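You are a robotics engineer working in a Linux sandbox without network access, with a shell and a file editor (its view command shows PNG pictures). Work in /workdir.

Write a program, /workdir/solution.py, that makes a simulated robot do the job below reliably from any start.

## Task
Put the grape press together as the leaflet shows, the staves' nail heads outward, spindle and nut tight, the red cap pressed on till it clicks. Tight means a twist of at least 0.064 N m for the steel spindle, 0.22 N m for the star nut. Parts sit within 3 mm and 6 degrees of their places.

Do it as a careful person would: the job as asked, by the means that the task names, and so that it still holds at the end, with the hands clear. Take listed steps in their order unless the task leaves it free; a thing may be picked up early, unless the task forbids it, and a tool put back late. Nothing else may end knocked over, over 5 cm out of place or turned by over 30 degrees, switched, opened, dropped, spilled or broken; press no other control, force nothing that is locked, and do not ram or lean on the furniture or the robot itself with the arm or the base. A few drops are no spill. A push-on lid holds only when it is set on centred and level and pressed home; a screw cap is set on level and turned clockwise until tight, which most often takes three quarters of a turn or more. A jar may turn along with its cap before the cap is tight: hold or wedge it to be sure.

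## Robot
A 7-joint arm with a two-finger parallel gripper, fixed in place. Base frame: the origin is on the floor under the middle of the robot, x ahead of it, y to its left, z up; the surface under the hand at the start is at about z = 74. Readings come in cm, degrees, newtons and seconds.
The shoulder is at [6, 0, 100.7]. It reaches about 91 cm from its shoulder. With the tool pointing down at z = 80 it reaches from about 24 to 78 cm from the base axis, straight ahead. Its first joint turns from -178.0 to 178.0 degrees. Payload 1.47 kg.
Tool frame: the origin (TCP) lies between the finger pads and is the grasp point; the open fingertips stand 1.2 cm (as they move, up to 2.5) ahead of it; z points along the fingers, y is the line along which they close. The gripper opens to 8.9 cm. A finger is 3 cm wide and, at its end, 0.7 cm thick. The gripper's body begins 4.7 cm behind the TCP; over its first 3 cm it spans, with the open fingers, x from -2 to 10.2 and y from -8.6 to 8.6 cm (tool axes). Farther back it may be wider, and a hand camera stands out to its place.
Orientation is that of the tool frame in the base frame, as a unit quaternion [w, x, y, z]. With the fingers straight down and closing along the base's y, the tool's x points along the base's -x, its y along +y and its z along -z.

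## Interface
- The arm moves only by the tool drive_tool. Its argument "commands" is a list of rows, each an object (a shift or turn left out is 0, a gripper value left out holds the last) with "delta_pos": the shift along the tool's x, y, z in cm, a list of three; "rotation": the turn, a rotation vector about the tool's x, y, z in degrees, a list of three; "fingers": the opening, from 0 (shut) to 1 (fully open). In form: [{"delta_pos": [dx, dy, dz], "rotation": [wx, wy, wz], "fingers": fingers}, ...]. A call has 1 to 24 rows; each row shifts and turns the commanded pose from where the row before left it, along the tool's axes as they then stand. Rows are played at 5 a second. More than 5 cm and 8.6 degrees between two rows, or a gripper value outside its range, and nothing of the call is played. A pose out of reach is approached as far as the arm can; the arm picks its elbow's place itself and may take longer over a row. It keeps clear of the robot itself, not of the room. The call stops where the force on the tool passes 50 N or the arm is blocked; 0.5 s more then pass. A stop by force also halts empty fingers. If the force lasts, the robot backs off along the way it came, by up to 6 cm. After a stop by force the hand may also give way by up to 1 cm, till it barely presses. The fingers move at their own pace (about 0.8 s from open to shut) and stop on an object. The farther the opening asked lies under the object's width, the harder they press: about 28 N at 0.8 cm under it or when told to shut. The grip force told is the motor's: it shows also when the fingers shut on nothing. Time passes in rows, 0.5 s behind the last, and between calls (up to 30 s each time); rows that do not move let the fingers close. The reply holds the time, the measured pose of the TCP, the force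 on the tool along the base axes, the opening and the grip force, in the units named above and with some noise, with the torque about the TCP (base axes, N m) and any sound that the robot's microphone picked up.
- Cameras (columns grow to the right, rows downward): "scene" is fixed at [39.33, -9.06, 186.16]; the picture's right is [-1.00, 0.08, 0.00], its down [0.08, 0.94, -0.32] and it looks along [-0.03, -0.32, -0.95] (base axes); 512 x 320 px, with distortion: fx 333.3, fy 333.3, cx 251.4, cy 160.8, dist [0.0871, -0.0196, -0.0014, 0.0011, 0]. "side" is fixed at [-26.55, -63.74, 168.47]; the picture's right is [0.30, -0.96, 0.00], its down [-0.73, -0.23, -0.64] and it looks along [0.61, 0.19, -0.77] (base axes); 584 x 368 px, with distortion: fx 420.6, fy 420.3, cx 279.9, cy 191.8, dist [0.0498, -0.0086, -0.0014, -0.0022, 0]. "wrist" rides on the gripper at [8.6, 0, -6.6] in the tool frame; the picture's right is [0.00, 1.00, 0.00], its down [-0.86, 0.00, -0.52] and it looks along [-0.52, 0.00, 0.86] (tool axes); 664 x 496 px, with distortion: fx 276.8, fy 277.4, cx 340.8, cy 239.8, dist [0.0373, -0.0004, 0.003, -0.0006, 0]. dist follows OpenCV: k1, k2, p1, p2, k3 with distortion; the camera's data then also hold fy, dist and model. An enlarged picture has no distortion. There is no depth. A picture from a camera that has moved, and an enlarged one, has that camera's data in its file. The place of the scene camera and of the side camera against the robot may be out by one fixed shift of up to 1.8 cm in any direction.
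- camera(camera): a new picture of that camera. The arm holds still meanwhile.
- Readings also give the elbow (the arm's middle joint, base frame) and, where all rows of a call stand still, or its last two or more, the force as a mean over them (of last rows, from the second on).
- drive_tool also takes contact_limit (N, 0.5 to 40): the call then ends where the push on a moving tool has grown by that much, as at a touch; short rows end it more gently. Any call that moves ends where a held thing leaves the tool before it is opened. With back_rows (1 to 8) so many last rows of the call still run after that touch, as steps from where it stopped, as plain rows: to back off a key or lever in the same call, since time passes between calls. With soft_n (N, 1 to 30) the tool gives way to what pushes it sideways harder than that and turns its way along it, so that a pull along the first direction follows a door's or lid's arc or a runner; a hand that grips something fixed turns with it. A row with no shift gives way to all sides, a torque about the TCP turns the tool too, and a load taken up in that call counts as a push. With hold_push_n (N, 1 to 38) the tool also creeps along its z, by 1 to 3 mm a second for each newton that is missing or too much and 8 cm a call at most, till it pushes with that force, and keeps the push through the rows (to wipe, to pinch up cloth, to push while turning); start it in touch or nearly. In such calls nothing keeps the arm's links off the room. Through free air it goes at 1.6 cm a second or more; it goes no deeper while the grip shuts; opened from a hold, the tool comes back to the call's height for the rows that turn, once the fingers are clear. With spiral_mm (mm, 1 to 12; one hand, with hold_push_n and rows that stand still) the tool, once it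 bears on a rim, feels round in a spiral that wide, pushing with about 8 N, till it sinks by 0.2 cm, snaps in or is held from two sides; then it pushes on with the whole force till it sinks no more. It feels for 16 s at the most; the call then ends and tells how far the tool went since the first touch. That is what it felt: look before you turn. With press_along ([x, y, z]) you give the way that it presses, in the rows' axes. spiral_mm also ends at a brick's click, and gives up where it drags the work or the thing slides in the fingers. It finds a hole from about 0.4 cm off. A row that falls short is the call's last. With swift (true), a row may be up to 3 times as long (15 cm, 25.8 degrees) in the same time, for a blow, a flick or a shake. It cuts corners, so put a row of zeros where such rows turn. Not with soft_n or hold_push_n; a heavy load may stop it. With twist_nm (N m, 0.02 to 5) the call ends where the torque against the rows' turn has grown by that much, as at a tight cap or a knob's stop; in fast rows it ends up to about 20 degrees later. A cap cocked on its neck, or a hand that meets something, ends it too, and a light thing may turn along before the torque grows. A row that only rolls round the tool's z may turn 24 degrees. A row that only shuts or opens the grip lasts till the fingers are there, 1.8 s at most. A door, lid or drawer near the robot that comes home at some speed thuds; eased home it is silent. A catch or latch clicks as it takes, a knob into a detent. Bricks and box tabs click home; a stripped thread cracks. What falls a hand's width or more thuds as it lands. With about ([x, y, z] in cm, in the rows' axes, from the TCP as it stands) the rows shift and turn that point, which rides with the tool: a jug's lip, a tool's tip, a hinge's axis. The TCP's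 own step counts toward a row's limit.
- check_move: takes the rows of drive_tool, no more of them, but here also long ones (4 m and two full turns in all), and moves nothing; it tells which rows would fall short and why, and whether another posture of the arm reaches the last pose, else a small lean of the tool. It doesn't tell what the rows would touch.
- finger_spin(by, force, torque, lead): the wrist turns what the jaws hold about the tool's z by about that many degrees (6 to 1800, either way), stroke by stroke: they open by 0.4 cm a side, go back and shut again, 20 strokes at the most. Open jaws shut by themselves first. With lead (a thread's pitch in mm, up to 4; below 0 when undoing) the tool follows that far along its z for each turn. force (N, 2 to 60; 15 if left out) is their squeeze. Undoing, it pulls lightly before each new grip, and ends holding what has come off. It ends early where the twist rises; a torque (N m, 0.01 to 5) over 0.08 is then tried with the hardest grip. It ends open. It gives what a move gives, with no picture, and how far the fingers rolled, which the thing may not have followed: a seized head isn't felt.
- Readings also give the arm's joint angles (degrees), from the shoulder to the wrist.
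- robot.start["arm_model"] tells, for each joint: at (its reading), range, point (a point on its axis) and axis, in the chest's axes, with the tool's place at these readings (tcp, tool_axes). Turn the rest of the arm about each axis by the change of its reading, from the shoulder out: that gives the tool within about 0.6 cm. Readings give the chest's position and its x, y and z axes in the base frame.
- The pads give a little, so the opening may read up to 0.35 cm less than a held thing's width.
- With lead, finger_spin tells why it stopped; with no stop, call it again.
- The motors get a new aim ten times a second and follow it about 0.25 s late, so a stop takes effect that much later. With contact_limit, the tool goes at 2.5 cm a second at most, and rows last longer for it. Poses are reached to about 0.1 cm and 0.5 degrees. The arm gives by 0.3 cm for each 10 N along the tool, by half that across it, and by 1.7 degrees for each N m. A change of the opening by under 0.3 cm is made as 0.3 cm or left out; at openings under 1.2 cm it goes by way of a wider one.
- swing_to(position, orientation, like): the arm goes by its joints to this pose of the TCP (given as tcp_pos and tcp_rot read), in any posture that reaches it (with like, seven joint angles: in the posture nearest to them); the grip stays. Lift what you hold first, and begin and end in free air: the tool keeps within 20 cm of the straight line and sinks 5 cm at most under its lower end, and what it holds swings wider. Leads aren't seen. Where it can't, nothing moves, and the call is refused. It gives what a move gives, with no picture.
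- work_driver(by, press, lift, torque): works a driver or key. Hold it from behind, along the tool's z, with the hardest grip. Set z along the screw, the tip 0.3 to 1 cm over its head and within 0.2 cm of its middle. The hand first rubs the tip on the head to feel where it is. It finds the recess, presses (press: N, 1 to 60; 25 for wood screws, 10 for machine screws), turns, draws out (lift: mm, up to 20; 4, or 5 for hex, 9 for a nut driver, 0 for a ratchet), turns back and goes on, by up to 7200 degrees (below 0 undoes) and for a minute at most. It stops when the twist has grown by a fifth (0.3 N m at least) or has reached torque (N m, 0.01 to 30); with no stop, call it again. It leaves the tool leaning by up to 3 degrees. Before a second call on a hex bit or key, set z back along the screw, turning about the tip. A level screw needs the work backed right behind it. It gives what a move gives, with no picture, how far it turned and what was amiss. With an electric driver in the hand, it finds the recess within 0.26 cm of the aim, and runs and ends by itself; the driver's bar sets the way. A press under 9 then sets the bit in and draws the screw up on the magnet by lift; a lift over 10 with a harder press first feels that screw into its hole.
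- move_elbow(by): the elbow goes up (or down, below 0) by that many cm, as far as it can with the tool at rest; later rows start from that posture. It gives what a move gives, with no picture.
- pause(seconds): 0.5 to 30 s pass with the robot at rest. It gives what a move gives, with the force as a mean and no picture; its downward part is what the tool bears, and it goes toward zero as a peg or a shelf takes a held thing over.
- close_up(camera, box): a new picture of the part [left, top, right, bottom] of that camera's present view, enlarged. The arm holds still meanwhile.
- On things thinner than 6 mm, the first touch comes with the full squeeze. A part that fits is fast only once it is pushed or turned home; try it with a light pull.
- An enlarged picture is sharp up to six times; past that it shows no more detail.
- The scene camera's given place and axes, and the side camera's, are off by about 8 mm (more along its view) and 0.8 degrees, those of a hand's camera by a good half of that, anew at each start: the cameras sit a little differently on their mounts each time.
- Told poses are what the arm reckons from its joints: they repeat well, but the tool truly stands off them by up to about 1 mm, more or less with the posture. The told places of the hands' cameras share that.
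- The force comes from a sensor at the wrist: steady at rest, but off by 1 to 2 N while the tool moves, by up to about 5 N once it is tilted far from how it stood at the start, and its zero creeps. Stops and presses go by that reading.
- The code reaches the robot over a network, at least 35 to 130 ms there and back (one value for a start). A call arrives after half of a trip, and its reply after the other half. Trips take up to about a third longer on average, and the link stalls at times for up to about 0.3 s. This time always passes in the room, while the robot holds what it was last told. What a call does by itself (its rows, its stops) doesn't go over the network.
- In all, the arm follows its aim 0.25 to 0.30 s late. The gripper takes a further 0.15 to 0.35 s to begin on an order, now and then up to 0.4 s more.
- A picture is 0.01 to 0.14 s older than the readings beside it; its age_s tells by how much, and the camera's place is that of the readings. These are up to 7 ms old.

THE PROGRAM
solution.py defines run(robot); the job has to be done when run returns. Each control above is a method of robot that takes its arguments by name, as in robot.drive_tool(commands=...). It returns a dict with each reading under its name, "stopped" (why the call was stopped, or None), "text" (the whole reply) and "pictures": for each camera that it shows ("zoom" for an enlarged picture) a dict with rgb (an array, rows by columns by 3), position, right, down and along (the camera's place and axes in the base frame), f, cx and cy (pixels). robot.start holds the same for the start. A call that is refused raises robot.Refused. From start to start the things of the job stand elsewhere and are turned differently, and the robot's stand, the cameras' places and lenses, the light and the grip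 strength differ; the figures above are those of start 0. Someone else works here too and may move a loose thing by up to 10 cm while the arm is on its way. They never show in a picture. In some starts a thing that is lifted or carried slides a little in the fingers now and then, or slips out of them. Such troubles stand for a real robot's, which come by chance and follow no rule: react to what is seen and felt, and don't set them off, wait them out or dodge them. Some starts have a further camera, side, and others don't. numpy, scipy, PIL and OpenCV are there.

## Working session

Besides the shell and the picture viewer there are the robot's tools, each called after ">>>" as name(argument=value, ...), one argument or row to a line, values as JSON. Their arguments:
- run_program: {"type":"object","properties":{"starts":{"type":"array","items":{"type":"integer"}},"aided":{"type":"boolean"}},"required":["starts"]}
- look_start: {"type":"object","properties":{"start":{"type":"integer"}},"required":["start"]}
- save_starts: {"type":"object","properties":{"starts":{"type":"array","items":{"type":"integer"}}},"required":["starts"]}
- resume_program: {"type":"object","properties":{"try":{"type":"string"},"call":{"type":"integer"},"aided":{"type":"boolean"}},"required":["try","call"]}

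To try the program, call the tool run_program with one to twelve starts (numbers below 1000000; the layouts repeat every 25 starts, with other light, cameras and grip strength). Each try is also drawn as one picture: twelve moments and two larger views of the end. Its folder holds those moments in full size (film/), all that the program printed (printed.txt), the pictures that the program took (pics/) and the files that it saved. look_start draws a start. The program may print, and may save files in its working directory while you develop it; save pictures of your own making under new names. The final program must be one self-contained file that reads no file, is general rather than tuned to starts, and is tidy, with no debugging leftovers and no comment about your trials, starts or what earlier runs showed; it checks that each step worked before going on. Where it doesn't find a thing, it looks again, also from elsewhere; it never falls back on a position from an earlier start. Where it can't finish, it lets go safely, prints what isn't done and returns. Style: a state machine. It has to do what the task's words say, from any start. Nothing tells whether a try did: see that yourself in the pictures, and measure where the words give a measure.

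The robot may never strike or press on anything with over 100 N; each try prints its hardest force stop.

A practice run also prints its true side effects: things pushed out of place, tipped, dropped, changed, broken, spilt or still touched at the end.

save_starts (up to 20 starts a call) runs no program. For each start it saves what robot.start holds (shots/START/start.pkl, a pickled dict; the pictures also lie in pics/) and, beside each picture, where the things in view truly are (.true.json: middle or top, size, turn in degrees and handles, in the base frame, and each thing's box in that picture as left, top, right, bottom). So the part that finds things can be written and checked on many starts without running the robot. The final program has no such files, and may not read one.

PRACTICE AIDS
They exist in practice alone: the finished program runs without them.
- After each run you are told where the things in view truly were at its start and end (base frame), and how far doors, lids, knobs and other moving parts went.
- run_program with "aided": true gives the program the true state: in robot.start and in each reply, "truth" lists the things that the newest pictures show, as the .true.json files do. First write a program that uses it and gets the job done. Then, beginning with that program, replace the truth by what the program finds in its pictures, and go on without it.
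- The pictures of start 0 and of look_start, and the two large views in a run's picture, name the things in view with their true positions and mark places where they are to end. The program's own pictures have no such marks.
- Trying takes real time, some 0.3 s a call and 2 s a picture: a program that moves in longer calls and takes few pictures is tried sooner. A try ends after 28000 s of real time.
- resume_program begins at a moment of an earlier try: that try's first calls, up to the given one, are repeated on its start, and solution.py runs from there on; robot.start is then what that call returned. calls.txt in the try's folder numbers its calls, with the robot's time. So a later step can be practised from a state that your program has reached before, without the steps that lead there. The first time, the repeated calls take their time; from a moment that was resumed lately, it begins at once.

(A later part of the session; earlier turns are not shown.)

```bash
cd /workdir/dev; cat p8_job.py
```

```text
# ---------------------------------------------------------------- the job

TOUCH = 4.0
GIVE = 0.015
EASY_REACH = 61.0
PATIENCE = 8
NUT_TWIST = 0.32
PROBES = np.array([(0, 0), (0, 0), (0.14, 0), (-0.14, 0), (0, 0.14), (0, -0.14), (0.25, 0.1), (-0.25, 0.1)])
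STUBBY = (GRID, PLATE, NUT, CAP, SPOUT)
ANGULAR = (STAVE, BOARD, NUT, SPOUT)


def likes(kind, T):
    """The poses in which a thing looks the same; of a round thing on its side, those with a nearly level x axis."""
    if kind.round and 10 < tilt_of(T) < 170:
        level_x = np.degrees(np.arctan2(-T[2, 0], T[2, 1]))
        return [T @ turn(z=level_x + slant) @ S for S in kind.same[::9] for slant in (0, -7, 7, -14, 14)]
    return [T @ S for S in kind.same]


class Seat:
    """Where a kind of thing can go: poses in the frame of a base, or on the table.

    Lowered there, the thing can first touch `mouth` above, and is in once it is less than `play` above.
    The hand may let go up to `drop` above. A fastened thing ends `travel` lower. `swerve` is how far
    the thing keeps along its own x and y, low down and high up, to pass what is in its way.
    """

    def __init__(self, kind, base, places, mouth, play=0.3, drop=0.0, travel=0.0, swerve=((0, 0), (0, 0)), roll=0.0):
        self.kind, self.base, self.places, self.mouth, self.play = kind, base, places, mouth, play
        self.drop, self.travel, self.swerve, self.roll = drop, travel, swerve, roll

    @property
    def frame(self):
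        return np.eye(4) if self.base is None else self.base.pose

    def station(self, world, thing, grips):
        poses = [T for place in self.places for T in likes(self.kind, self.frame @ place)]
        lean = 70 if self.base is not world.pan else 25 if self.kind is SPINDLE else 46
        return Station(world, thing, poses, grips, self.drop, self.roll, lean)

    def holds(self, thing):
        """Whether a thing is in this seat, or on its thread."""
        _, angle, goal = self.kind.offset(thing.pose, self.frame @ self.places[0])
        x, y, z = thing.middle - apply(goal, self.kind.centre)
        askew = tilt_of(thing.pose) if self.travel else angle
        return np.hypot(x, y) < 0.3 and -self.travel - 0.5 < z < 0.3 and askew < 5


def on_table(kind, places):
    """A seat on the bare table, where the first touch is the end of the way."""
    return Seat(kind, None, places, 0.5, play=2.0)


def leaflet_steps(world):
    """The seats on the press in the leaflet's order; of the staves and the boards, the farther ones first."""
    pan = world.pan

    def far_first(places):
        return sorted(places, key=lambda T: -world.chain.distance(pan.pose @ T @ shift(y=2)))

    return [Seat(SPINDLE, pan, [shift(z=6.95)], 0.1, travel=0.9, roll=-90),
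            Seat(GRID, pan, [shift(z=7.0)], 14.25, drop=3.0),
            *(Seat(STAVE, pan, [T], 1.6, drop=1.15)
              for T in far_first([turn(z=18 + 36 * k) @ flat(5.78, 0, 7.0, 90) for k in range(10)])),
            Seat(HOOP, pan, [shift(z=14.2)], 1.6),
            *(Seat(BOARD, pan, [T], 7.2, play=1.1, swerve=((0, 0.12), (0, -0.3)))
              for T in far_first([flat(0, 0, 8.6, 0), flat(0, 0, 8.6, 180)])),
            Seat(PLATE, pan, [shift(z=16.6)], 4.65),
            Seat(NUT, pan, [shift(z=18.63)], 2.62, travel=1.03, roll=-90),
            Seat(CAP, pan, [shift(z=20.37)], 0.88, travel=0.12),
            Seat(CUP, pan, [shift(15.97, 0, 1.08)], 0.6),
            Seat(SPOUT, pan, [shift(10.5, 0, 6.25)], 1.55, swerve=((0, 0), (0.6, 0)))]


class Job:
    """The state machine. Each state is a method that returns the next state, or None at the end."""

    def __init__(self, robot):
        self.arm = Arm(robot)
        self.world = World(self.arm.chain)
        self.eyes = Eyes(self.arm, self.world)
        scene = robot.start["pictures"]["scene"]
        eye, along = np.array(scene["position"]), np.array(scene["along"])
        self.bearing = self.arm.chain.polar(shift(*eye + along * (TABLE - eye[2]) / along[2]) @ DOWN)[0]
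        self.front = self.arm.chain.from_polar(self.bearing, 46, TABLE)[:3, 3]
        self.views, self.steps, self.done, self.amiss, self.restart = [], None, [], [], self.survey
        self.thing = self.seat = self.origin = self.plan = self.place = self.lost = self.examined = None
        self.aside, self.free_force = np.zeros(2), np.zeros(3)
        self.setbacks = self.tries = self.moves = 0

    def run(self):
        state = self.survey
        while state:
            try:
                state = state()
            except (Trouble, self.arm.robot.Refused) as trouble:
                state = self.troubled(state, trouble)

    # ---- getting to know the table

    def survey(self):
        """Finds the press and the leaflet."""
        arm, world = self.arm, self.world
        arm.line(shift(z=max(TABLE + 38 - arm.aim[2, 3], 0)) @ arm.aim)
        arm.roll(-arm.joints[6])
        arm.raise_elbow()
        self.views = self.eyes.overview(self.bearing, ROUND_FAR + (ROUND_WIDE if self.setbacks else ()))
        world.outline = table_outline(self.views)
        pan = None if world.outline is None else self.eyes.search(world.pan, self.views)
        if pan is None:
            raise Trouble("the press is not to be seen")
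        world.pan.put(flat(*pan[:2, 3], TABLE, yaw_of(pan)))
        world.leaflet.put(find_leaflet(self.views, world.pan.pose, self.bearing))
        return self.calibrate

    def calibrate(self):
        """Measures how the camera sits on the hand, by looking at the pan from all sides."""
        arm, world = self.arm, self.world
        bearing, distance = arm.chain.polar(world.pan.pose @ DOWN)[:2]
        for back, height, lean, roll in ((3, 26.5, 0, 100), (5, 20, 12, 0), (3, 26.5, 0, -100)):
            self.eyes.travel(arm.chain.from_polar(bearing, min(distance, 60) - back, TABLE + height, lean, 0, roll))
            self.views.append(self.eyes.look())
        self.align()
        return self.gauge if distance < 73 else self.identify

    def align(self):
        measured = calibrate(self.views, self.world.pan.pose)
        if measured is None:
            raise Trouble("the pictures of the pan do not agree")
        self.arm.mount = measured[0]
        self.world.pan.put(measured[1])
        for view in self.views:
            view.cam = view.tool @ self.arm.mount

    def gauge(self):
        """Touches the pan's floor lightly with the shut fingers, to learn how high the hand truly stands."""
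        arm = self.arm
        bearing, distance = arm.chain.polar(self.world.pan.pose @ DOWN)[:2]
        nearer = np.clip(distance - 68, 0, 2.5)
        floor = arm.chain.from_polar(bearing, distance - nearer, TABLE + 7.0 + tip(0), 0, 0, -90)
        arm.fingers(0)
        self.eyes.travel(shift(z=3) @ floor)
        touched = arm.line(shift(z=0.8) @ floor, step=0.5, contact_limit=TOUCH) or arm.line(
            shift(z=-1.2) @ floor, step=0.17, contact_limit=TOUCH)
        arm.line(shift(z=-0.2) @ arm.aim)
        excess = arm.tool[2, 3] - floor[2, 3]
        if not touched or abs(excess) > 0.8:
            raise Trouble("the pan's floor is not felt where it is seen")
        arm.excess += excess
        arm.line(shift(z=4) @ floor, step=1.5)
        arm.settle()
        arm.fingers(FULL_OPENING)
        arm.line(arm.chain.from_polar(bearing, min(distance, 60) - 3, TABLE + 26.5, 0, 0, -90))
        for view in self.views:
            view.tool = shift(z=-excess) @ view.tool
        self.align()
        return self.identify

    def identify(self):
        """Finds the rack, the stand and the loose parts, the large ones first."""
        world, eyes = self.world, self.eyes
        self.views = [classify(view, eyes.tone) for view in self.views[:-3]] + eyes.overview(self.bearing, ROUND_NEAR)
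        world.outline = table_outline(self.views)
        world.leaflet.put(find_leaflet(self.views, world.pan.pose, self.bearing))
        for thing in [world.rack, *world.large, world.stand, *world.small]:
            thing.put(eyes.search(thing, self.views, None if thing.kind is SPOUT else 1))
            if thing is world.rack and thing.local is not None:
                for stave, slot in zip(world.staves, SLOTS):
                    stave.put(thing.pose @ slot, thing)
            if thing is world.stand and thing.local is not None:
                world.spindle.put(thing.pose @ shift(z=0.8), thing)
        if world.rack.local is None or world.stand.local is None:
            raise Trouble("the rack or the spindle's stand is not to be seen")
        self.steps, self.restart, self.setbacks = leaflet_steps(world), self.choose, 0
        return self.choose

    # ---- what to do next

    def choose(self):
        """Decides whether to go on, and with what."""
        if len(self.done) == len(self.steps):
            return self.review
        self.moves += 1
        if self.moves > 8 * PATIENCE or self.setbacks > PATIENCE:
            return self.let_go
        if self.lost:
            self.thing, self.lost.hint = self.lost, self.lost.middle
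            return self.find
        return self.next_step if self.done else self.arrange

    def arrange(self):
        """Sees to it that all parts are known, the press is in easy reach and nothing will be shut in behind it."""
        world = self.world
        self.thing = next((thing for thing in world.parts if thing.local is None and thing.failures < 2), None)
        if self.thing:
            return self.find
        if world.chain.distance(world.pan.pose) > EASY_REACH + 2.5:
            return self.make_room
        self.thing = self.shut_in()
        return self.put_aside(self.front) if self.thing else self.next_step

    def next_step(self):
        """Picks the leaflet's next seat and a thing for it."""
        self.seat = self.steps[len(self.done)]
        spare = [thing for thing in self.world.parts if thing.kind is self.seat.kind and thing not in self.done]
        self.thing = thing = min(spare, key=self.turn_of)
        if thing.local is None:
            return self.find
        return self.examine if thing.doubtful else self.resume if self.seat.holds(thing) else self.prepare

    def turn_of(self, thing):
        """Orders like parts: one that is lost or lies on the press, then those with least trouble, strays first."""
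        world = self.world
        if thing.local is None:
            return thing.failures > 1, thing.failures, False, 0
        on_press = np.linalg.norm((thing.middle - world.pan.pose[:3, 3])[:2]) < 9 and thing.middle[2] > TABLE + 6
        return not on_press, thing.failures, thing.base is not None, world.chain.distance(thing.pose)

    def shut_in(self):
        """A loose part behind the press that the hand could no longer get at when its turn comes, or None."""
        world = self.world
        bearing, distance = world.chain.polar(world.pan.pose @ DOWN)[:2]
        for thing in world.known(world.pan, world.leaflet, world.rack, world.stand):
            way, far = world.chain.polar(shift(*thing.middle) @ DOWN)[:2]
            if thing.base is None and thing.failures < 3 and far > distance and abs(way - bearing) < 22:
                earlier = list(takewhile(lambda seat: seat.kind is not thing.kind, self.steps))
                built_in = [part for part in world.parts if any(part.kind is seat.kind for seat in earlier)]
                press = [apply(seat.frame @ shift(z=1) @ seat.places[0], seat.kind.dots) for seat in earlier]
                station = Station(world, thing, likes(thing.kind, thing.pose), thing.kind.grips)
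                station.points = summits(np.vstack([world.dots(thing, *built_in), *press]))
                if not any(station.best(g) for g in range(len(station.grips))):
                    return thing
        return None

    def resume(self):
        """Goes on with a thing that is already in its seat."""
        seat, thing = self.seat, self.thing
        goal = seat.frame @ seat.places[0]
        self.place = seat.places[0] @ turn(z=yaw_of(inv(goal) @ thing.pose) if thing.kind is NUT else 0)
        sunk = max(goal[2, 3] - thing.pose[2, 3], 0) if seat.travel else 0.0
        thing.put(shift(z=-sunk) @ seat.frame @ self.place, seat.base)
        return self.fasten if seat.travel else self.check

    def make_room(self):
        """The press stands too far off: plans to slide it nearer, and first puts aside what is in its way."""
        world, pan = self.world, self.world.pan.pose
        toward = flat(0, 0, 0, yaw_of(inv(pan)) + world.chain.polar(pan @ DOWN)[0] + 180)
        board, options = rect(-9.93, 19.74, -9.76, 9.76), []
        for aside in range(-40, 41, 10):
            ends = [shift(*apply(toward @ turn(z=aside), (length, 0, 0))) for length in np.arange(1, 16, 0.25)]
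            end = next((T for T in ends if world.chain.distance(pan @ T) < EASY_REACH), ends[-1])
            hulls = [cv2.convexHull(np.float32(np.vstack([board, board + T[:2, 3]]))) for T in (np.eye(4), end)]

            def blocks(thing):
                P = summits(apply(inv(pan) @ thing.pose, thing.kind.dots), 0.8)[:, :2]
                now, then = (np.array([-cv2.pointPolygonTest(hull, p, True) for p in P.tolist()]) for hull in hulls)
                return (then < np.minimum(now - 0.1, 0.6 if thing is world.rack else 1.5)).any()

            blocking = [thing for thing in world.known(world.pan) if thing.base is None and blocks(thing)]
            if all(thing in world.parts for thing in blocking):
                options.append((4 * len(blocking) + np.linalg.norm(end[:2, 3]) + 50 * (end is ends[-1]), end, blocking))
        if not options:
            raise Trouble("the press is out of reach and hemmed in")
        _, end, blocking = min(options, key=lambda option: option[0])
        if not blocking:
            self.thing, self.seat = world.pan, Seat(PAN, None, [pan @ end], 0)
            return self.prepare
        self.thing = blocking[0]
        swept = [apply(pan @ shift(*end[:3, 3] * u), PAN.dots) for u in (0.5, 1.0, 1.3)]
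        return self.put_aside(self.thing.middle, swept)

    def put_aside(self, near, avoid=()):
        """The state that goes on with moving the thing to a free spot near a place."""
        thing = self.thing
        if thing.doubtful:
            return self.examine
        spots = self.world.free_spots(thing, thing.kind.rests[0], near, avoid)
        self.seat = on_table(thing.kind, [T for spot in spots for T in spot])
        return self.prepare

    def find(self):
        """Looks for a thing that is not where it was: near that place first, then over the whole table."""
        world, eyes, thing = self.world, self.eyes, self.thing
        self.arm.fingers(FULL_OPENING)
        for near, stops in ((thing.hint, None), (None, ROUND_FAR + ROUND_NEAR), (None, ROUND_WIDE)):
            if stops or near is not None:
                views = eyes.overview(self.bearing, stops) if stops else eyes.inspect(near, away=22)
                T = eyes.search(thing, views, None if thing in world.parts else 1, near)
< truncated lines 292-462 >
....leave[:2, 3] - plan.take[:2, 3]) @ arm.aim, step=0.5, contact_limit=38)
        arm.line(arm.tool)
        arm.fingers(plan.release)
        pan.put(shift(*arm.tool[:2, 3] - start[:2, 3]) @ pan.pose)
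        arm.line(shift(z=4) @ arm.aim)
        arm.fingers(FULL_OPENING)
        if not self.eyes.follow(pan, self.eyes.inspect(pan.middle, (0,), 20), (1, 1, 0.03, 0.05, 0.05, 5)):
            self.lost = pan
        self.moves = 0
        return self.choose

    # ---- putting it in its seat

    def seated_tool(self):
        """The tool's pose when the load is in its seat."""
        return self.seat.frame @ self.place @ inv(self.arm.load[1])

    def carry(self):
        """Brings the load over its seat, and measures both it and the seat in one picture."""
        arm, world, eyes, seat = self.arm, self.world, self.eyes, self.seat
        leave = self.seated_tool()
        above = max(world.lift(leave, arm.width, world.points(), arm.load), seat.mouth + 2) + 3 * self.plan.loose
        eyes.travel(shift(z=above) @ leave)
        view = eyes.look()
        if arm.width < self.plan.least:
            arm.load = None
            raise Dropped("it is no longer between the fingers")
        local = None if self.plan.loose else eyes.held(view, self.tries >= 2)
        if local is not None:
            arm.load = seat.kind, local
        if np.linalg.norm(rotvec(inv(leave) @ self.seated_tool())) > 10:
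            return self.feel
        if seat.base and not eyes.follow(seat.base, [view]):
            self.lost = seat.base
            raise Trouble(f"the {seat.base.kind.name} is not where it was")
        self.free_force = arm.force
        self.aside = (seat.frame @ self.place)[:2, :2] @ PROBES[self.tries] * (seat.base is not None)
        return self.lower

    def lower(self):
        """Lowers the load, slowly where it enters and where it comes to rest, and gives way to what guides it."""
        arm, seat = self.arm, self.seat
        leave = self.seated_tool()
        short = min(rise(leave, hand_boxes(self.plan.release), self.world.points(), 0.1), seat.drop)
        end = short if short > 0.05 else -0.25 - seat.travel / 2
        low, high = np.array(seat.swerve) @ (seat.frame @ self.place)[:2, :2].T

        def at(height):
            return shift(*self.aside + low + (high - low) * ramp(height, 2.6, 5.5), height) @ leave

        heights = [arm.aim[2, 3] - leave[2, 3]]
        while heights[-1] > end:
            careful = -0.7 < heights[-1] - seat.mouth < 0.9 or heights[-1] < short + 0.7
            heights.append(max(heights[-1] - (0.17 if careful else 0.5), end))
        arm.line(at(heights[0]), step=1.0)
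        stopped = arm.follow([at(height) for height in heights[1:]], contact_limit=TOUCH)
        reached = arm.tool[2, 3] - leave[2, 3]
        if stopped and seat.kind is SPINDLE and seat.base and 0.2 < reached - seat.mouth < 3:
            # a slide along its own length hardly shows in a picture, but it does in an early touch
            arm.load = SPINDLE, inv(arm.tool) @ shift(z=seat.mouth - reached) @ arm.tool @ arm.load[1]
            reached = seat.mouth
        if not stopped or reached < max(short + seat.play, seat.drop) or self.plan.loose:
            return self.start_thread if seat.kind is SPINDLE and seat.travel else self.release
        if reached < min(heights[0], seat.mouth) - 0.15:
            self.aside += (arm.tool - at(reached))[:2, 3] + GIVE * (arm.force - self.free_force)[:2]
            return self.lower
        return self.feel

    def feel(self):
        """The load bears on something: feels for the hole with a stubby thing, or looks again and tries aside."""
        arm, seat = self.arm, self.seat
        leave = self.seated_tool()
        self.tries += 1
        if seat.base is None and self.tries > 2:
            return self.release
        if self.tries == len(PROBES):
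            raise Trouble(f"the {seat.kind.name} does not go in")
        if seat.base is self.world.stand and arm.tool[2, 3] - leave[2, 3] < seat.mouth - 0.7 and self.tries < 6:
            return self.stir
        if seat.kind in STUBBY and seat.base and self.tries % 2 and arm.tool[2, 3] - leave[2, 3] < seat.mouth + 0.5:
            arm.rest(3, hold_push_n=8, spiral_mm=4, press_along=(-arm.aim[2, :3]).tolist())
            if arm.tool[2, 3] - leave[2, 3] < seat.mouth - 0.3:
                self.aside = (arm.tool - leave)[:2, 3]
                return self.lower
        arm.line(shift(z=1) @ arm.aim, step=0.5)
        return self.carry

    def stir(self):
        """The spindle's shoulder bears on the stand: narrowing circles of its stub draw the stand right under it."""
        arm = self.arm
        centre = shift(z=0.35) @ arm.tool
        spiral = [shift(*circle(r, 1, 30 * k)[0]) @ centre for k, r in enumerate(np.linspace(0.22, 0.08, 84))]
        arm.follow([centre, *spiral, centre])
        self.aside = (centre - self.seated_tool())[:2, 3]
        return self.lower

    def release(self):
        arm, seat = self.arm, self.seat
        arm.load = None
        self.thing.put(seat.frame @ self.place, seat.base)
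        arm.fingers(self.plan.release)
        return self.fasten if seat.travel else self.check

    def check(self):
        """Backs off and sees whether the thing sits in its seat."""
        arm, world, eyes, thing, seat = self.arm, self.world, self.eyes, self.thing, self.seat
        thing.put(shift(z=-seat.travel) @ seat.frame @ self.place, seat.base)
        arm.line(shift(z=max(world.lift(arm.aim, arm.width, world.points()), 5)) @ arm.aim, step=1.5)
        if seat not in self.steps:
            thing.doubtful = True
            return self.choose
        if not self.sits(thing, [eyes.look()]) and not self.sits(thing, eyes.inspect(thing.middle)):
            raise Trouble(f"the {thing.kind.name} does not sit in its place")
        self.done.append(thing)
        self.setbacks = self.moves = 0
        return self.choose

    def sits(self, thing, views):
        """Whether the pictures show a thing where it is taken to be."""
        if thing.base and not self.eyes.follow(thing.base, views):
            return False
        T, share = self.eyes.refit(thing, views, (0.08, 0.08, 0.4, 2, 2, 2), (0.5, 0.35) + FINE, frame=thing.pose)
        x, y, z = apply(T, thing.kind.centre) - thing.middle
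        return share > 0.35 and np.hypot(x, y) < 0.3 and -0.5 < z < 0.33 and thing.kind.offset(T, thing.pose)[1] < 5

    # ---- fastening

    def fasten(self):
        return {SPINDLE: self.screw_spindle, NUT: self.screw_nut, CAP: self.press_cap}[self.seat.kind]

    def way_left(self):
        """How much farther the thing has to go down until it is fast."""
        return (self.thing.pose - self.seat.frame @ self.place)[2, 3] + self.seat.travel

    def start_thread(self):
        """Turns the spindle into the first of its thread, and tries it with a light pull."""
        arm = self.arm
        axis = shift(*apply(arm.tool @ arm.load[1], (0, 0, 0)))
        start = shift(z=-0.1) @ arm.aim
        sweep = 200 if tilt_of(arm.aim) > 172 and arm.joints[6] < -55 else 90
        arm.follow([axis @ turn(z=-a) @ inv(axis) @ start for a in np.arange(0, sweep + 1, 7.5)], twist_nm=0.3)
        bearing = arm.aim
        arm.line(shift(z=0.2) @ bearing)
        stopped = arm.line(shift(z=1.1) @ bearing, step=0.12, contact_limit=5)
        if not stopped and arm.force[2] > self.free_force[2] - 5:
            return self.feel
        arm.line(bearing)
        return self.release

    def stroke(self, width, sink, twist):
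        """Rolls back with open fingers, grips and turns three quarters. True if the twist ended it."""
        arm = self.arm
        arm.fingers(width + 1.1)
        arm.roll(-90 * np.floor((arm.chain.polar(arm.aim)[5] + 150) / 90))
        arm.raise_elbow()
        arm.fingers(width - 1.0)
        arm.rest(2)
        arm.line(shift(*GIVE * arm.force[:2]) @ arm.aim)
        by = 150 - arm.chain.polar(arm.aim)[5]
        return arm.roll(by, sink=sink * by / 360, twist_nm=twist) is not None

    def upright_over(self, local, width):
        """Brings the open hand, pointing straight down, to a pose in the frame of the thing."""
        arm = self.arm
        goal = self.thing.pose @ local @ DOWN @ shift(z=-tip(width))
        rolls = [goal @ turn(z=a) for a in range(0, 360, 90)]
        goal = min(rolls, key=lambda T: abs(arm.chain.polar(T)[5] - arm.chain.polar(arm.aim)[5]))
        if tilt_of(arm.aim) < 178 or np.linalg.norm((goal - arm.aim)[:3, 3]) > 1.5:
            self.eyes.travel(shift(z=5) @ goal)
            if arm.line(goal, step=0.7, contact_limit=TOUCH):
                raise Trouble(f"the fingers met the {self.thing.kind.name}")

    def screw_spindle(self):
        arm = self.arm
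        self.upright_over(shift(z=10.7), 1.2)
        home = arm.aim[2, 3] - self.way_left()
        for _ in range(12):
            twisted = self.stroke(1.2, 0.15, 0.07)
            if arm.aim[2, 3] < home + (0.3 if twisted else -0.1):
                break
        arm.fingers(2.4)
        arm.roll(-arm.chain.polar(arm.aim)[5])
        for _ in range(4):
            stopped = arm.read(arm.robot.finger_spin(by=720, force=20, torque=0.1, lead=1.5))
            arm.aim = arm.tool
            if stopped and "torque asked" in stopped:
                return self.check
        raise Trouble("the spindle does not come tight")

    def screw_nut(self):
        arm = self.arm
        self.upright_over(shift(z=0.55), 5.4)
        lowest = arm.aim[2, 3] - self.way_left() - 0.1
        for _ in range(20):
            if self.stroke(5.4, 0.175 if arm.aim[2, 3] > lowest else 0, 0.13) and self.tighten():
                self.place = self.place @ turn(z=wrap(yaw_of(inv(self.thing.pose) @ arm.tool @ DOWN), 90))
                arm.fingers(6.5)
                return self.check
        raise Trouble("the star nut does not come tight")

    def tighten(self):
        """Turns the nut in small steps and reads the twist at rest. True once that is well over what is asked."""
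        arm = self.arm
        arm.fingers(6.5)
        arm.roll(-90 * np.round(arm.chain.polar(arm.aim)[5] / 90))
        arm.rest(2)
        free = arm.twist
        arm.fingers(4.4)
        for step in range(40):
            arm.roll(2)
            twist = abs(arm.twist - free)
            if step >= 2 and twist > NUT_TWIST:
                return True
            if step >= 20 and twist < 0.06:
                break
        return False

    def press_cap(self):
        """Presses the cap with the shut fingertips, a little harder each time, until it clicks."""
        arm = self.arm
        self.eyes.travel(shift(z=3) @ arm.aim)
        arm.fingers(0)
        top = shift(*apply(self.thing.pose, (0, 0, 1.8))) @ turn(z=yaw_of(arm.aim @ DOWN)) @ DOWN @ shift(z=-tip(0))
        self.eyes.travel(shift(z=1.5) @ top)
        arm.line(shift(z=-0.2) @ top, step=0.17, contact_limit=TOUCH)
        while (not arm.heard_click() and arm.force[2] < 45
               and arm.aim[2, 3] > top[2, 3] - 5.5 and arm.tool[2, 3] > top[2, 3] - 0.8):
            if arm.line(shift(*GIVE * arm.force[:2], -0.13) @ arm.aim):
                break
        arm.line(shift(z=2) @ top, step=0.5)
        arm.fingers(4)
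        if not arm.heard_click():
            raise Trouble("the cap did not click")
        return self.check

    # ---- trouble, and the end

    def troubled(self, state, trouble):
        print(f"Trouble in '{state.__name__}': {trouble}")
        self.setbacks += 1
        if self.thing in self.world.parts and self.thing not in self.done:
            self.thing.doubtful = True
            self.thing.failures += not isinstance(trouble, Dropped)
        if state == self.grasp:
            self.world.snags.append(self.plan.take)
        if state == self.examine and self.thing.local is not None:
            self.thing.lose(self.thing.middle)
        if state in (self.let_go, self.park):
            return self.park if state == self.let_go else self.report
        if self.setbacks > PATIENCE + 2:
            return self.let_go
        return self.trace_drop if isinstance(trouble, Dropped) else self.recover

    def recover(self):
        """Gets clear, and has a thing in the hand put back where it came from."""
        arm = self.arm
        if not arm.load and arm.reply["grip_force"] > 3:
            arm.fingers(arm.width + 1.2)
        if arm.twisted():
            arm.untwist()
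        else:
            arm.back_off()
        if arm.load:
            self.seat, self.place, self.tries = self.origin, self.origin.places[0], 0
            self.plan.release = self.plan.opening
            return self.carry
        return self.let_go if self.setbacks > PATIENCE else self.restart

    def trace_drop(self):
        """A thing has left the hand: sees whether it fell into its seat or back into its old place."""
        arm, thing = self.arm, self.thing
        thing.hint, thing.barren = arm.tool[:3, 3] * (1, 1, 0) + (0, 0, TABLE), []
        arm.back_off()
        arm.fingers(self.plan.opening)
        for seat, place in ((self.seat, self.place), (self.origin, self.origin.places[0])):
            thing.put(seat.frame @ place, seat.base)
            below = np.linalg.norm((thing.middle - thing.hint)[:2]) < 9
            if below and self.sits(thing, self.eyes.inspect(thing.middle)):
                return self.release if seat is self.seat else self.choose
        thing.put(None)
        return self.choose

    def review(self):
        """A last look at the parts that show on the finished press."""
        views = self.eyes.inspect(apply(self.world.pan.pose, (5, 0, 12)), (-80, 0, 80), 18)
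        doubtful = [thing for thing in self.done
                    if thing.kind in (STAVE, HOOP, CAP, CUP, SPOUT) and not self.sits(thing, views)]
        self.amiss = [thing for thing in doubtful if not self.sits(thing, self.eyes.inspect(thing.middle))]
        return self.park

    def let_go(self):
        """Gives up. A thing in the hand is first lowered till it stands on what is under it."""
        arm = self.arm
        if arm.load:
            depth = apply(arm.tool @ arm.load[1], arm.load[0].dots)[:, 2].min() - TABLE + 0.3
            arm.line(shift(z=-depth) @ arm.aim, step=0.4, contact_limit=TOUCH)
            arm.load = None
            arm.fingers(arm.width + 1.2)
            arm.line(shift(z=8) @ arm.aim, step=1.0)
        return self.park

    def park(self):
        arm = self.arm
        self.eyes.travel(arm.chain.from_polar(self.bearing, 45, TABLE + 36))
        return self.report

    def report(self):
        missing = [seat.kind.name for seat in self.steps[len(self.done):]] if self.steps else ["all of it"]
        missing += [f"{thing.kind.name} (not seen in its place at the end)" for thing in self.amiss]
        print("Not done: " + ", ".join(missing) if missing else "The press is put together.")


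def run(robot):
    Job(robot).run()
```

```bash
cd /workdir/runs/040_start218; ls; grep -n -i "force" calls.txt | head; sed -n 60,90p calls.txt | cut -c1-260; sed -n 285,465p /workdir/dev/p8_job.py
```

```text
calls.txt
end.pkl
film
film.png
log.txt
meta.pkl
pics
printed.txt
solution.py
start.pkl
60 120.5 s drive_tool
61 121.3 s drive_tool
62 124.9 s drive_tool
63 126.5 s drive_tool
64 129.5 s drive_tool
65 130.7 s drive_tool
66 131.7 s drive_tool
67 132.5 s drive_tool
68 136.9 s drive_tool
69 138.5 s drive_tool
70 141.6 s drive_tool
71 142.8 s drive_tool
72 143.7 s drive_tool
73 144.5 s drive_tool
74 148.9 s drive_tool
75 150.5 s drive_tool
76 153.5 s drive_tool
77 154.7 s drive_tool
78 155.7 s drive_tool
79 156.5 s drive_tool
80 160.5 s drive_tool
81 162.3 s drive_tool
82 165.3 s drive_tool
83 166.7 s drive_tool
84 167.7 s drive_tool
85 168.5 s drive_tool
86 172.5 s drive_tool
87 174.3 s drive_tool
88 177.3 s drive_tool
89 178.5 s drive_tool
90 179.5 s drive_tool
        """Looks for a thing that is not where it was: near that place first, then over the whole table."""
        world, eyes, thing = self.world, self.eyes, self.thing
        self.arm.fingers(FULL_OPENING)
        for near, stops in ((thing.hint, None), (None, ROUND_FAR + ROUND_NEAR), (None, ROUND_WIDE)):
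            if stops or near is not None:
                views = eyes.overview(self.bearing, stops) if stops else eyes.inspect(near, away=22)
                T = eyes.search(thing, views, None if thing in world.parts else 1, near)
                if T is None and thing in world.parts:
                    search = eyes.searcher(thing, views)
                    T = eyes.make_out(thing, search, eyes.seeds(thing, search, near)[:3])
                if T is not None:
                    thing.put(T)
                    thing.doubtful, self.lost = thing in world.parts, None
                    return self.choose
        thing.barren = []
        raise Trouble(f"the {thing.kind.name} is not to be seen")

    def examine(self):
        """Makes out from near by how a thing lies."""
        eyes, thing, place = self.eyes, self.thing, self.thing.middle
        self.arm.fingers(FULL_OPENING)
        views = eyes.inspect(place, np.array([-80, 0, 80]) + (0, 35, -35)[self.setbacks % 3], 11)
        for base in (self.world.rack, self.world.pan):
            if np.linalg.norm((base.middle - place)[:2]) < 18:
                eyes.follow(base, views)
        if thing.failures:
            eyes.refresh(views, place, thing, *self.done)
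        thing.put(eyes.make_out(thing, eyes.searcher(thing, views), [place]))
        thing.doubtful, self.examined = False, thing
        if thing.local is None:
            thing.lose(place)
        return self.choose

    def prepare(self):
        """Chooses a grip; if none works both at the thing and at its seat, a place to set it down between."""
        world, thing, seat = self.world, self.thing, self.seat
        grips = thing.kind.grips
        if not seat.places:
            raise Trouble("there is no free place on the table")
        source = Station(world, thing, likes(thing.kind, thing.pose), grips)
        self.plan = choose_grip(source, seat.station(world, thing, grips))
        if self.plan is None and thing is not world.pan:
            self.seat, self.plan = self.detour(source)
        if self.plan is None:
            others = any(other.kind is thing.kind and not other.failures
                         for other in world.parts if other not in (thing, *self.done))
            if others or thing is world.pan:
                raise Trouble(f"there is no way to grip the {thing.kind.name} yet")
            return self.drag if thing is self.examined else self.examine
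        self.place, self.tries = inv(self.seat.frame) @ self.plan.target, 0
        self.arm.heard.clear()
        return self.approach

    def stopovers(self):
        """Seats in which the thing could wait: a free slot of the rack, the stand, or a free place on the table."""
        world, thing, kind = self.world, self.thing, self.thing.kind
        if kind is STAVE:
            P = world.points(thing, world.rack)[:, :2]
            free = [S for S in SLOTS if np.linalg.norm(P - (world.rack.pose @ S)[:2, 3], axis=1).min() > 2]
            for S in sorted(free, key=lambda S: world.chain.distance(world.rack.pose @ S)):
                yield Seat(kind, world.rack, [S, S @ turn(z=180)], 1.25, drop=0.85)
        if kind is SPINDLE:
            yield Seat(kind, world.stand, [shift(z=0.8)], 3.75)
        for rest in kind.rests[kind is SPINDLE:]:
            for spot in world.free_spots(thing, rest, self.front):
                for k in range(0, len(spot), 3):
                    yield on_table(kind, spot[k:k + 3])

    def detour(self, source):
        """The easiest stopover, with the plan to get there, of those from which the seat is the fewest moves away."""
        world, thing, kind = self.world, self.thing, self.thing.kind
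        stops = {stop: stop.station(world, thing, kind.grips) for stop in self.stopovers()}
        goals, reached = [(0.0, self.seat.station(world, thing, kind.grips))], set()
        while goals and any(source.best(g) for g in range(len(kind.grips))):
            linked, options = [], []
            for stop in [stop for stop in stops if stop not in reached]:
                links = [(cost + link.cost, link) for cost, goal in goals[:4]
                         for link in [choose_grip(stops[stop], goal)] if link]
                if links:
                    cost, link = min(links, key=lambda f: f[0])
                    poses = likes(kind, link.source) + kind.slanted(link.source)
                    linked.append((cost, Station(world, thing, poses, kind.grips)))
                    reached.add(stop)
                    plan = choose_grip(source, linked[-1][1])
                    if plan:
                        options.append((cost + plan.cost + 2 * (stop.base is None), stop, plan))
            if options:
                return min(options, key=lambda option: option[0])[1:]
            goals = sorted(linked, key=lambda f: f[0])
        if kind in ANGULAR and len(thing.makeshifts) % 2 == 0:
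            loose = Station(world, thing, [thing.pose], loosened(kind.grips))
            for stop in [stop for stop in stops if stop.base is None]:
                plan = choose_grip(loose, Station(world, thing, stops[stop].poses, loose.grips, lean=50))
                if plan:
                    thing.makeshifts.append((thing.middle, np.zeros(3)))
                    return stop, plan
        return self.seat, None

    def drag(self):
        """No grip fits where the thing lies: draws it into the open with the shut fingertips."""
        arm, thing = self.arm, self.thing
        press, way = len(thing.makeshifts) < 2 * PATIENCE and choose_drag(self.world, thing) or (None, np.zeros(3))
        thing.makeshifts.append((thing.middle, way))
        if press is None:
            thing.lose(thing.middle)
            raise Trouble(f"there is no way to get at the {thing.kind.name}")
        arm.fingers(0)
        self.eyes.travel(shift(z=0.8) @ press @ shift(z=-5))
        if not arm.line(shift(z=0.8) @ press, step=0.6, contact_limit=TOUCH):
            arm.settle()
            push = float(np.clip(5 + arm.force[2], 1, 10))
            arm.line(shift(z=-0.7) @ press, step=0.17, contact_limit=TOUCH)
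            start = arm.tool
            arm.line(start, shift(*way) @ start, step=0.35, contact_limit=15,
                     hold_push_n=push, press_along=(-start[2, :3]).tolist())
            thing.put(shift(*(arm.tool - start)[:2, 3]) @ thing.pose)
            arm.line(shift(z=max(start[2, 3] - arm.tool[2, 3], 0) + 0.8) @ arm.tool, step=1.0)
        arm.line(arm.aim @ shift(z=-5), step=1.5)
        thing.doubtful = True
        return self.choose

    # ---- taking a thing

    def approach(self):
        """Hovers over the thing and makes sure of its pose."""
        arm, world, eyes, thing, plan = self.arm, self.world, self.eyes, self.thing, self.plan
        arm.fingers(plan.opening)
        eyes.travel(world.hover(plan.take, plan.opening))
        views, before = [eyes.look()], thing.pose
        base = thing if thing is world.pan else thing.base
        if base and not eyes.follow(base, views):
            self.lost = base
            return self.choose
        if thing is not world.pan:
            sure = base or thing is self.examined
            sigma = (0.15, 0.15, 0.03, 1.5, 1.5, 1.5) if sure else (0.5, 0.5, 0.03, 0.2, 0.2, 4)
            T, share = eyes.refit(thing, views, sigma, FINE if sure else WIDE + FINE[-1:])
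            if share < (0.6 if base is world.rack else 0.35):
                thing.hint, thing.doubtful = thing.middle, True
                if base is not world.rack:
                    thing.put(None)
                return self.choose
            thing.put(T, base)
        gap, angle, _ = thing.kind.offset(thing.pose, before)
        if gap > 0.6 or angle > 8:
            return self.choose
        plan.source = thing.kind.offset(plan.source, thing.pose)[2]
        plan.take = plan.source @ plan.grip
        return self.grasp

    def grasp(self):
        """Goes down gently, shuts the fingers and checks that they hold the right width."""
        arm, world, thing, plan = self.arm, self.world, self.thing, self.plan
        self.eyes.travel(shift(z=max(world.lift(plan.take, plan.opening, world.points()), 2.0)) @ plan.take)
        stopped = arm.line(plan.take, step=0.6, contact_limit=TOUCH)
        if stopped and arm.tool[2, 3] > plan.take[2, 3] + 0.25:
            raise Trouble(f"the fingers met something on their way to the {thing.kind.name}")
        arm.fingers(plan.asked)
        if not plan.least < arm.width < plan.width + 0.35:
            arm.fingers(plan.opening)
            raise Trouble(f"the fingers missed the {thing.kind.name}")
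        if thing is world.pan:
            return self.slide
        slip = (inv(arm.tool) @ plan.take)[:3, 3] * (1, 0, 1)
        arm.load = thing.kind, shift(*slip) @ inv(plan.grip)
        source = inv(thing.base.pose) @ plan.source if thing.base else plan.source
        self.origin = Seat(thing.kind, thing.base, [source], 3.75 if thing.base is world.stand else 1.25)
        thing.put(None)
        self.examined = None
        if arm.line(shift(z=2) @ arm.aim, step=0.7, contact_limit=15):
            raise Trouble(f"the {thing.kind.name} is caught")
        return self.carry

    def slide(self):
        """Draws the press nearer by its rim."""
        arm, pan, plan = self.arm, self.world.pan, self.plan
        start = arm.tool
        arm.line(shift(*plan.leave[:2, 3] - plan.take[:2, 3]) @ arm.aim, step=0.5, contact_limit=38)
        arm.line(arm.tool)
        arm.fingers(plan.release)
        pan.put(shift(*arm.tool[:2, 3] - start[:2, 3]) @ pan.pose)
```

```bash
cd /workdir/dev; cat p5_arm.py; grep -c "limit at 50" ../runs/03[5-9]_*/log.txt ../runs/040_*/log.txt | grep -v ":0"
```

```text
# ---------------------------------------------------------------- the arm

FULL_OPENING = 8.9
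STRAIGHT_WRIST = 23  # from this outward lean on, a sideways lean would swing the wrist round


class Trouble(Exception):
    """A step did not go as planned."""


class Dropped(Trouble):
    """The thing in the hand has left it."""


def wrist_angle(span):
    """The angle, in radians, between the forearm and the line to the shoulder, when that line is so long."""
    return np.arccos(np.clip((span ** 2 + 35.1 ** 2 - 29.8 ** 2) / (2 * span * 35.1), -1, 1))


class Chain:
    """The arm's joints: where they put the tool, and which angles reach a pose."""

    def __init__(self, start):
        model = start["arm_model"]
        chest = pose(start["chest position"], np.array(start["chest axes"]).T)
        self.zero, self.range = np.array(model["at"]), np.array(model["range"])
        self.points = apply(chest, model["point"])
        self.axes = unit(np.array(model["axis"]) @ chest[:3, :3].T)
        self.tool = chest @ pose(model["tcp"], Rotation.from_matrix(np.array(model["tool_axes"]).T).as_matrix())
        self.shoulder = self.points[0]

    def forward(self, Q):
        """Tool poses, joint places and joint axes for rows of joint angles."""
        T, step = np.tile(np.eye(4), (2, len(Q), 1, 1))
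        places, axes = [], []
        for point, axis, angle in zip(self.points, self.axes, np.radians(Q - self.zero).T):
            places.append(T[:, :3, :3] @ point + T[:, :3, 3])
            axes.append(T[:, :3, :3] @ axis)
            step[:, :3, :3] = Rotation.from_rotvec(angle[:, None] * axis).as_matrix()
            step[:, :3, 3] = point - step[:, :3, :3] @ point
            T = T @ step
        return T @ self.tool, np.stack(places, 1), np.stack(axes, 1)

    def polar(self, T):
        """Bearing, distance, height, outward lean, sideways lean and roll of tool poses."""
        d = T[..., :2, 3] - self.shoulder[:2]
        c, s = np.moveaxis(unit(d), -1, 0)[..., None]
        out, side, up = c * T[..., 0, :3] + s * T[..., 1, :3], c * T[..., 1, :3] - s * T[..., 0, :3], T[..., 2, :3]
        lean = unit(np.stack([out[..., 2], side[..., 2]], -1)) * np.degrees(np.arccos(np.clip(-up[..., 2:], -1, 1)))
        roll = np.degrees(np.arctan2(side[..., 0] + out[..., 1], side[..., 1] - out[..., 0]))
        return np.stack([np.degrees(np.arctan2(d[..., 1], d[..., 0])), np.linalg.norm(d, axis=-1), T[..., 2, 3],
                         lean[..., 0], lean[..., 1], wrap(roll + 180)], -1)

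    def from_polar(self, bearing, distance, height, outward=0.0, sideways=0.0, roll=0.0):
        return (flat(*self.shoulder[:2], height, bearing) @ shift(distance)
                @ turn(sideways, -outward) @ DOWN @ turn(z=roll - 180))

    def distance(self, T):
        return np.linalg.norm(T[..., :2, 3] - self.shoulder[:2], axis=-1)

    def wrist(self, T):
        """Where the forearm ends, from the shoulder, when the arm stretches least."""
        z = T[..., :3, 2]
        W = T[..., :3, 3] - 24.67 * z - self.shoulder
        return W - 7.6 * unit(W - (W * z).sum(-1, keepdims=True) * z)

    def spare(self, T):
        """How much reach is left at tool poses."""
        span = np.linalg.norm(self.wrist(T), axis=-1)
        return np.minimum(64.5 - span, span - 20)

    def bend(self, T):
        """About how far the wrist is bent down from straight at tool poses, with the elbow up."""
        W = self.wrist(T)
        span = np.linalg.norm(W, axis=-1)
        slope = np.degrees(np.arccos(-W[..., 2] / span) - wrist_angle(span))
        return slope - 11 - self.polar(T)[..., 3]

    def forearm(self, T):
        """A frame at the forearm's end, its z towards the raised elbow, and the forearm's box in it."""
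        z = T[:3, 2]
        neck = T[:3, 3] - 24.67 * z - self.shoulder
        side = unit(np.cross((0, 0, 1), neck))
        offset = under = unit(np.cross(side, z))
        for _ in range(2):
            W = neck + 7.6 * offset
            up = unit(Rotation.from_rotvec(side * wrist_angle(np.linalg.norm(W))).apply(-W))
            across = up - (up @ z) * z
            offset = unit(across * np.sign(across @ under) + 0.1 * under)
        side = unit(np.cross(up, np.cross(side, up)))
        return pose(W + self.shoulder, np.c_[np.cross(side, up), side, up]), np.array([(-6, 6, -7, 7, -5, 30)])

    def solve(self, goals):
        """Joint angles for tool poses, elbow up, and whether each is reached with room to spare."""
        goals = np.array(goals)
        Q = np.array([(p[0], p[1] - 40, 0, 200 - 1.8 * p[1], 0, 60 - p[3], p[5]) for p in map(self.polar, goals)])
        Q[:, 3] = np.maximum(Q[:, 3], 65)
        for _ in range(40):
            T, places, axes = self.forward(Q)
            turned = Rotation.from_matrix(goals[:, :3, :3] @ T[:, :3, :3].transpose(0, 2, 1)).as_rotvec()
            error = np.c_[(goals[:, :3, 3] - T[:, :3, 3]) / 30, turned][..., None]
            Jt = np.concatenate([np.cross(axes, T[:, None, :3, 3] - places) / 30, axes], 2)
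            J = Jt.transpose(0, 2, 1)
            Ji = Jt @ np.linalg.inv(J @ Jt + 2e-4 * np.eye(6))
            ease = -np.radians(Q * (0, 0, 0.3, 0, 0.1, 0, 0))[..., None]
            step = (Ji @ (error - J @ ease) + ease)[..., 0]
            Q += np.degrees(step) * np.minimum(1, 0.35 / np.maximum(np.abs(step).max(1, keepdims=True), 1e-9))
            Q[:, 3] = np.maximum(Q[:, 3], 27)
        within = ((Q > self.range[:, 0] + 8) & (Q < self.range[:, 1] - 8)).all(1)
        return Q, within & (np.linalg.norm(error[..., 0], axis=1) < 0.004)


class Arm:
    """The robot's controls, with the commanded pose (aim), the last readings and the load, as (kind, pose in the hand).

    `excess` is how much higher the readings put the tool than it truly stands.
    """

    def __init__(self, robot):
        self.robot, self.chain, self.mount = robot, Chain(robot.start), MOUNT
        self.heard, self.load, self.excess = [], None, 0.0
        self.read(robot.start)
        self.aim = self.tool

    def read(self, reply):
        self.reply = reply
        axes = Rotation.from_quat(np.roll(reply["tcp_rot"], -1)).as_matrix()
        self.tool = shift(z=-self.excess) @ pose(reply["tcp_pos"], axes)
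        self.force = np.array(reply.get("mean force", reply["ft_force"]), float)
        self.twist, self.width = reply["moment"][2], reply["gripper_width"]
        self.joints = np.array(reply["joint angles"])
        if reply.get("heard"):
            self.heard.append(str(reply["heard"]))
        stopped = reply.get("stopped")
        if self.load and stopped and "left the tool" in stopped:
            self.load, self.aim = None, self.tool
            raise Dropped("it slipped out of the fingers")
        return stopped

    def heard_click(self):
        return any("snap" in sound or "click" in sound for sound in self.heard)

    def follow(self, poses, **options):
        """Plays one row for each pose. Returns why the robot stopped early, or None."""
        for first in range(0, len(poses), 24):
            part = [self.aim] + list(poses[first:first + 24])
            steps = [inv(a) @ b for a, b in zip(part, part[1:])]
            rows = [{"delta_pos": s[:3, 3].tolist(), "rotation": rotvec(s).tolist()} for s in steps]
            stopped = self.read(self.robot.drive_tool(commands=rows, **options))
            miss = inv(part[-1]) @ self.tool
            free = not stopped and "hold_push_n" not in options and np.linalg.norm(self.force) < 15
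            if free and (np.linalg.norm(miss[:3, 3]) > 2.5 or np.linalg.norm(rotvec(miss)) > 12):
                self.aim = self.tool
                raise Trouble("the arm fell short of its aim")
            self.aim = self.tool if stopped or "hold_push_n" in options else part[-1]
            if stopped:
                return stopped
        return None

    def line(self, *goals, step=4.5, angle=8.0, **options):
        """Straight moves through the goals, in rows of at most `step` cm and `angle` degrees."""
        poses = [self.aim]
        for goal in goals:
            start = poses[-1]
            way, spin = goal[:3, 3] - start[:3, 3], rotvec(inv(start) @ goal)
            n = int(np.ceil(max(np.linalg.norm(way) / step, np.linalg.norm(spin) / angle, 1e-6)))
            poses += [shift(*(way * k / n)) @ start @ turn(*(spin * k / n)) for k in range(1, n + 1)]
        return self.follow(poses[1:], **options)

    def roll(self, by, angle=22.5, sink=0.0, **options):
        n = int(np.ceil(abs(by) / angle))
        return self.follow([self.aim @ flat(0, 0, sink * k / n, by * k / n) for k in range(1, n + 1)], **options)

    def rest(self, rows=2, **options):
        return self.follow([self.aim] * rows, **options)

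    def back_off(self):
        """Goes a little straight up, as far as the reach allows."""
        self.line(shift(z=np.clip(2 * self.chain.spare(self.tool), 0, 3)) @ self.tool, step=1.0)

    def fingers(self, width):
        self.read(self.robot.drive_tool(commands=[{"fingers": float(np.clip(width / FULL_OPENING, 0, 1))}]))

    def raise_elbow(self):
        if abs(self.joints[2]) > 25:
            self.read(self.robot.move_elbow(by=20))

    def twisted(self):
        """Whether the elbow or the wrist has swung round into a posture that is not planned for."""
        return abs(self.joints[2]) > 70 or abs(self.joints[4]) > 115

    def untwist(self):
        """Takes up the usual posture again, high over the table, where shoulder and wrist turn freely."""
        high = self.chain.from_polar(self.chain.polar(self.aim)[0], 62, TABLE + 37, 53)
        rows = int((high[2, 3] - self.aim[2, 3]) / 4)
        if rows > 0:
            self.read(self.robot.drive_tool(commands=[{"delta_pos": (4 * self.aim[2, :3]).tolist()}] * rows))
            self.aim = self.tool
        try:
            self.swing(high, self.joints)
        except self.robot.Refused:
            self.line(high)
        self.swing(high, self.chain.solve([high])[0][0])

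    def swing(self, goal, like):
        quaternion = np.roll(Rotation.from_matrix(goal[:3, :3]).as_quat(), 1).tolist()
        self.read(self.robot.swing_to(position=goal[:3, 3].tolist(), orientation=quaternion, like=like.tolist()))
        self.aim = self.tool

    def settle(self):
        """Lets the arm come to rest in free air, and counts further moves from where it really is."""
        self.rest(1)
        self.aim = self.tool

    def picture(self):
        self.settle()
        return View(self.robot.camera(camera="wrist")["pictures"]["wrist"], self.tool[:3, 3], self.mount, self.width)


../runs/038_start215/log.txt:1
../runs/040_start218/log.txt:1
```

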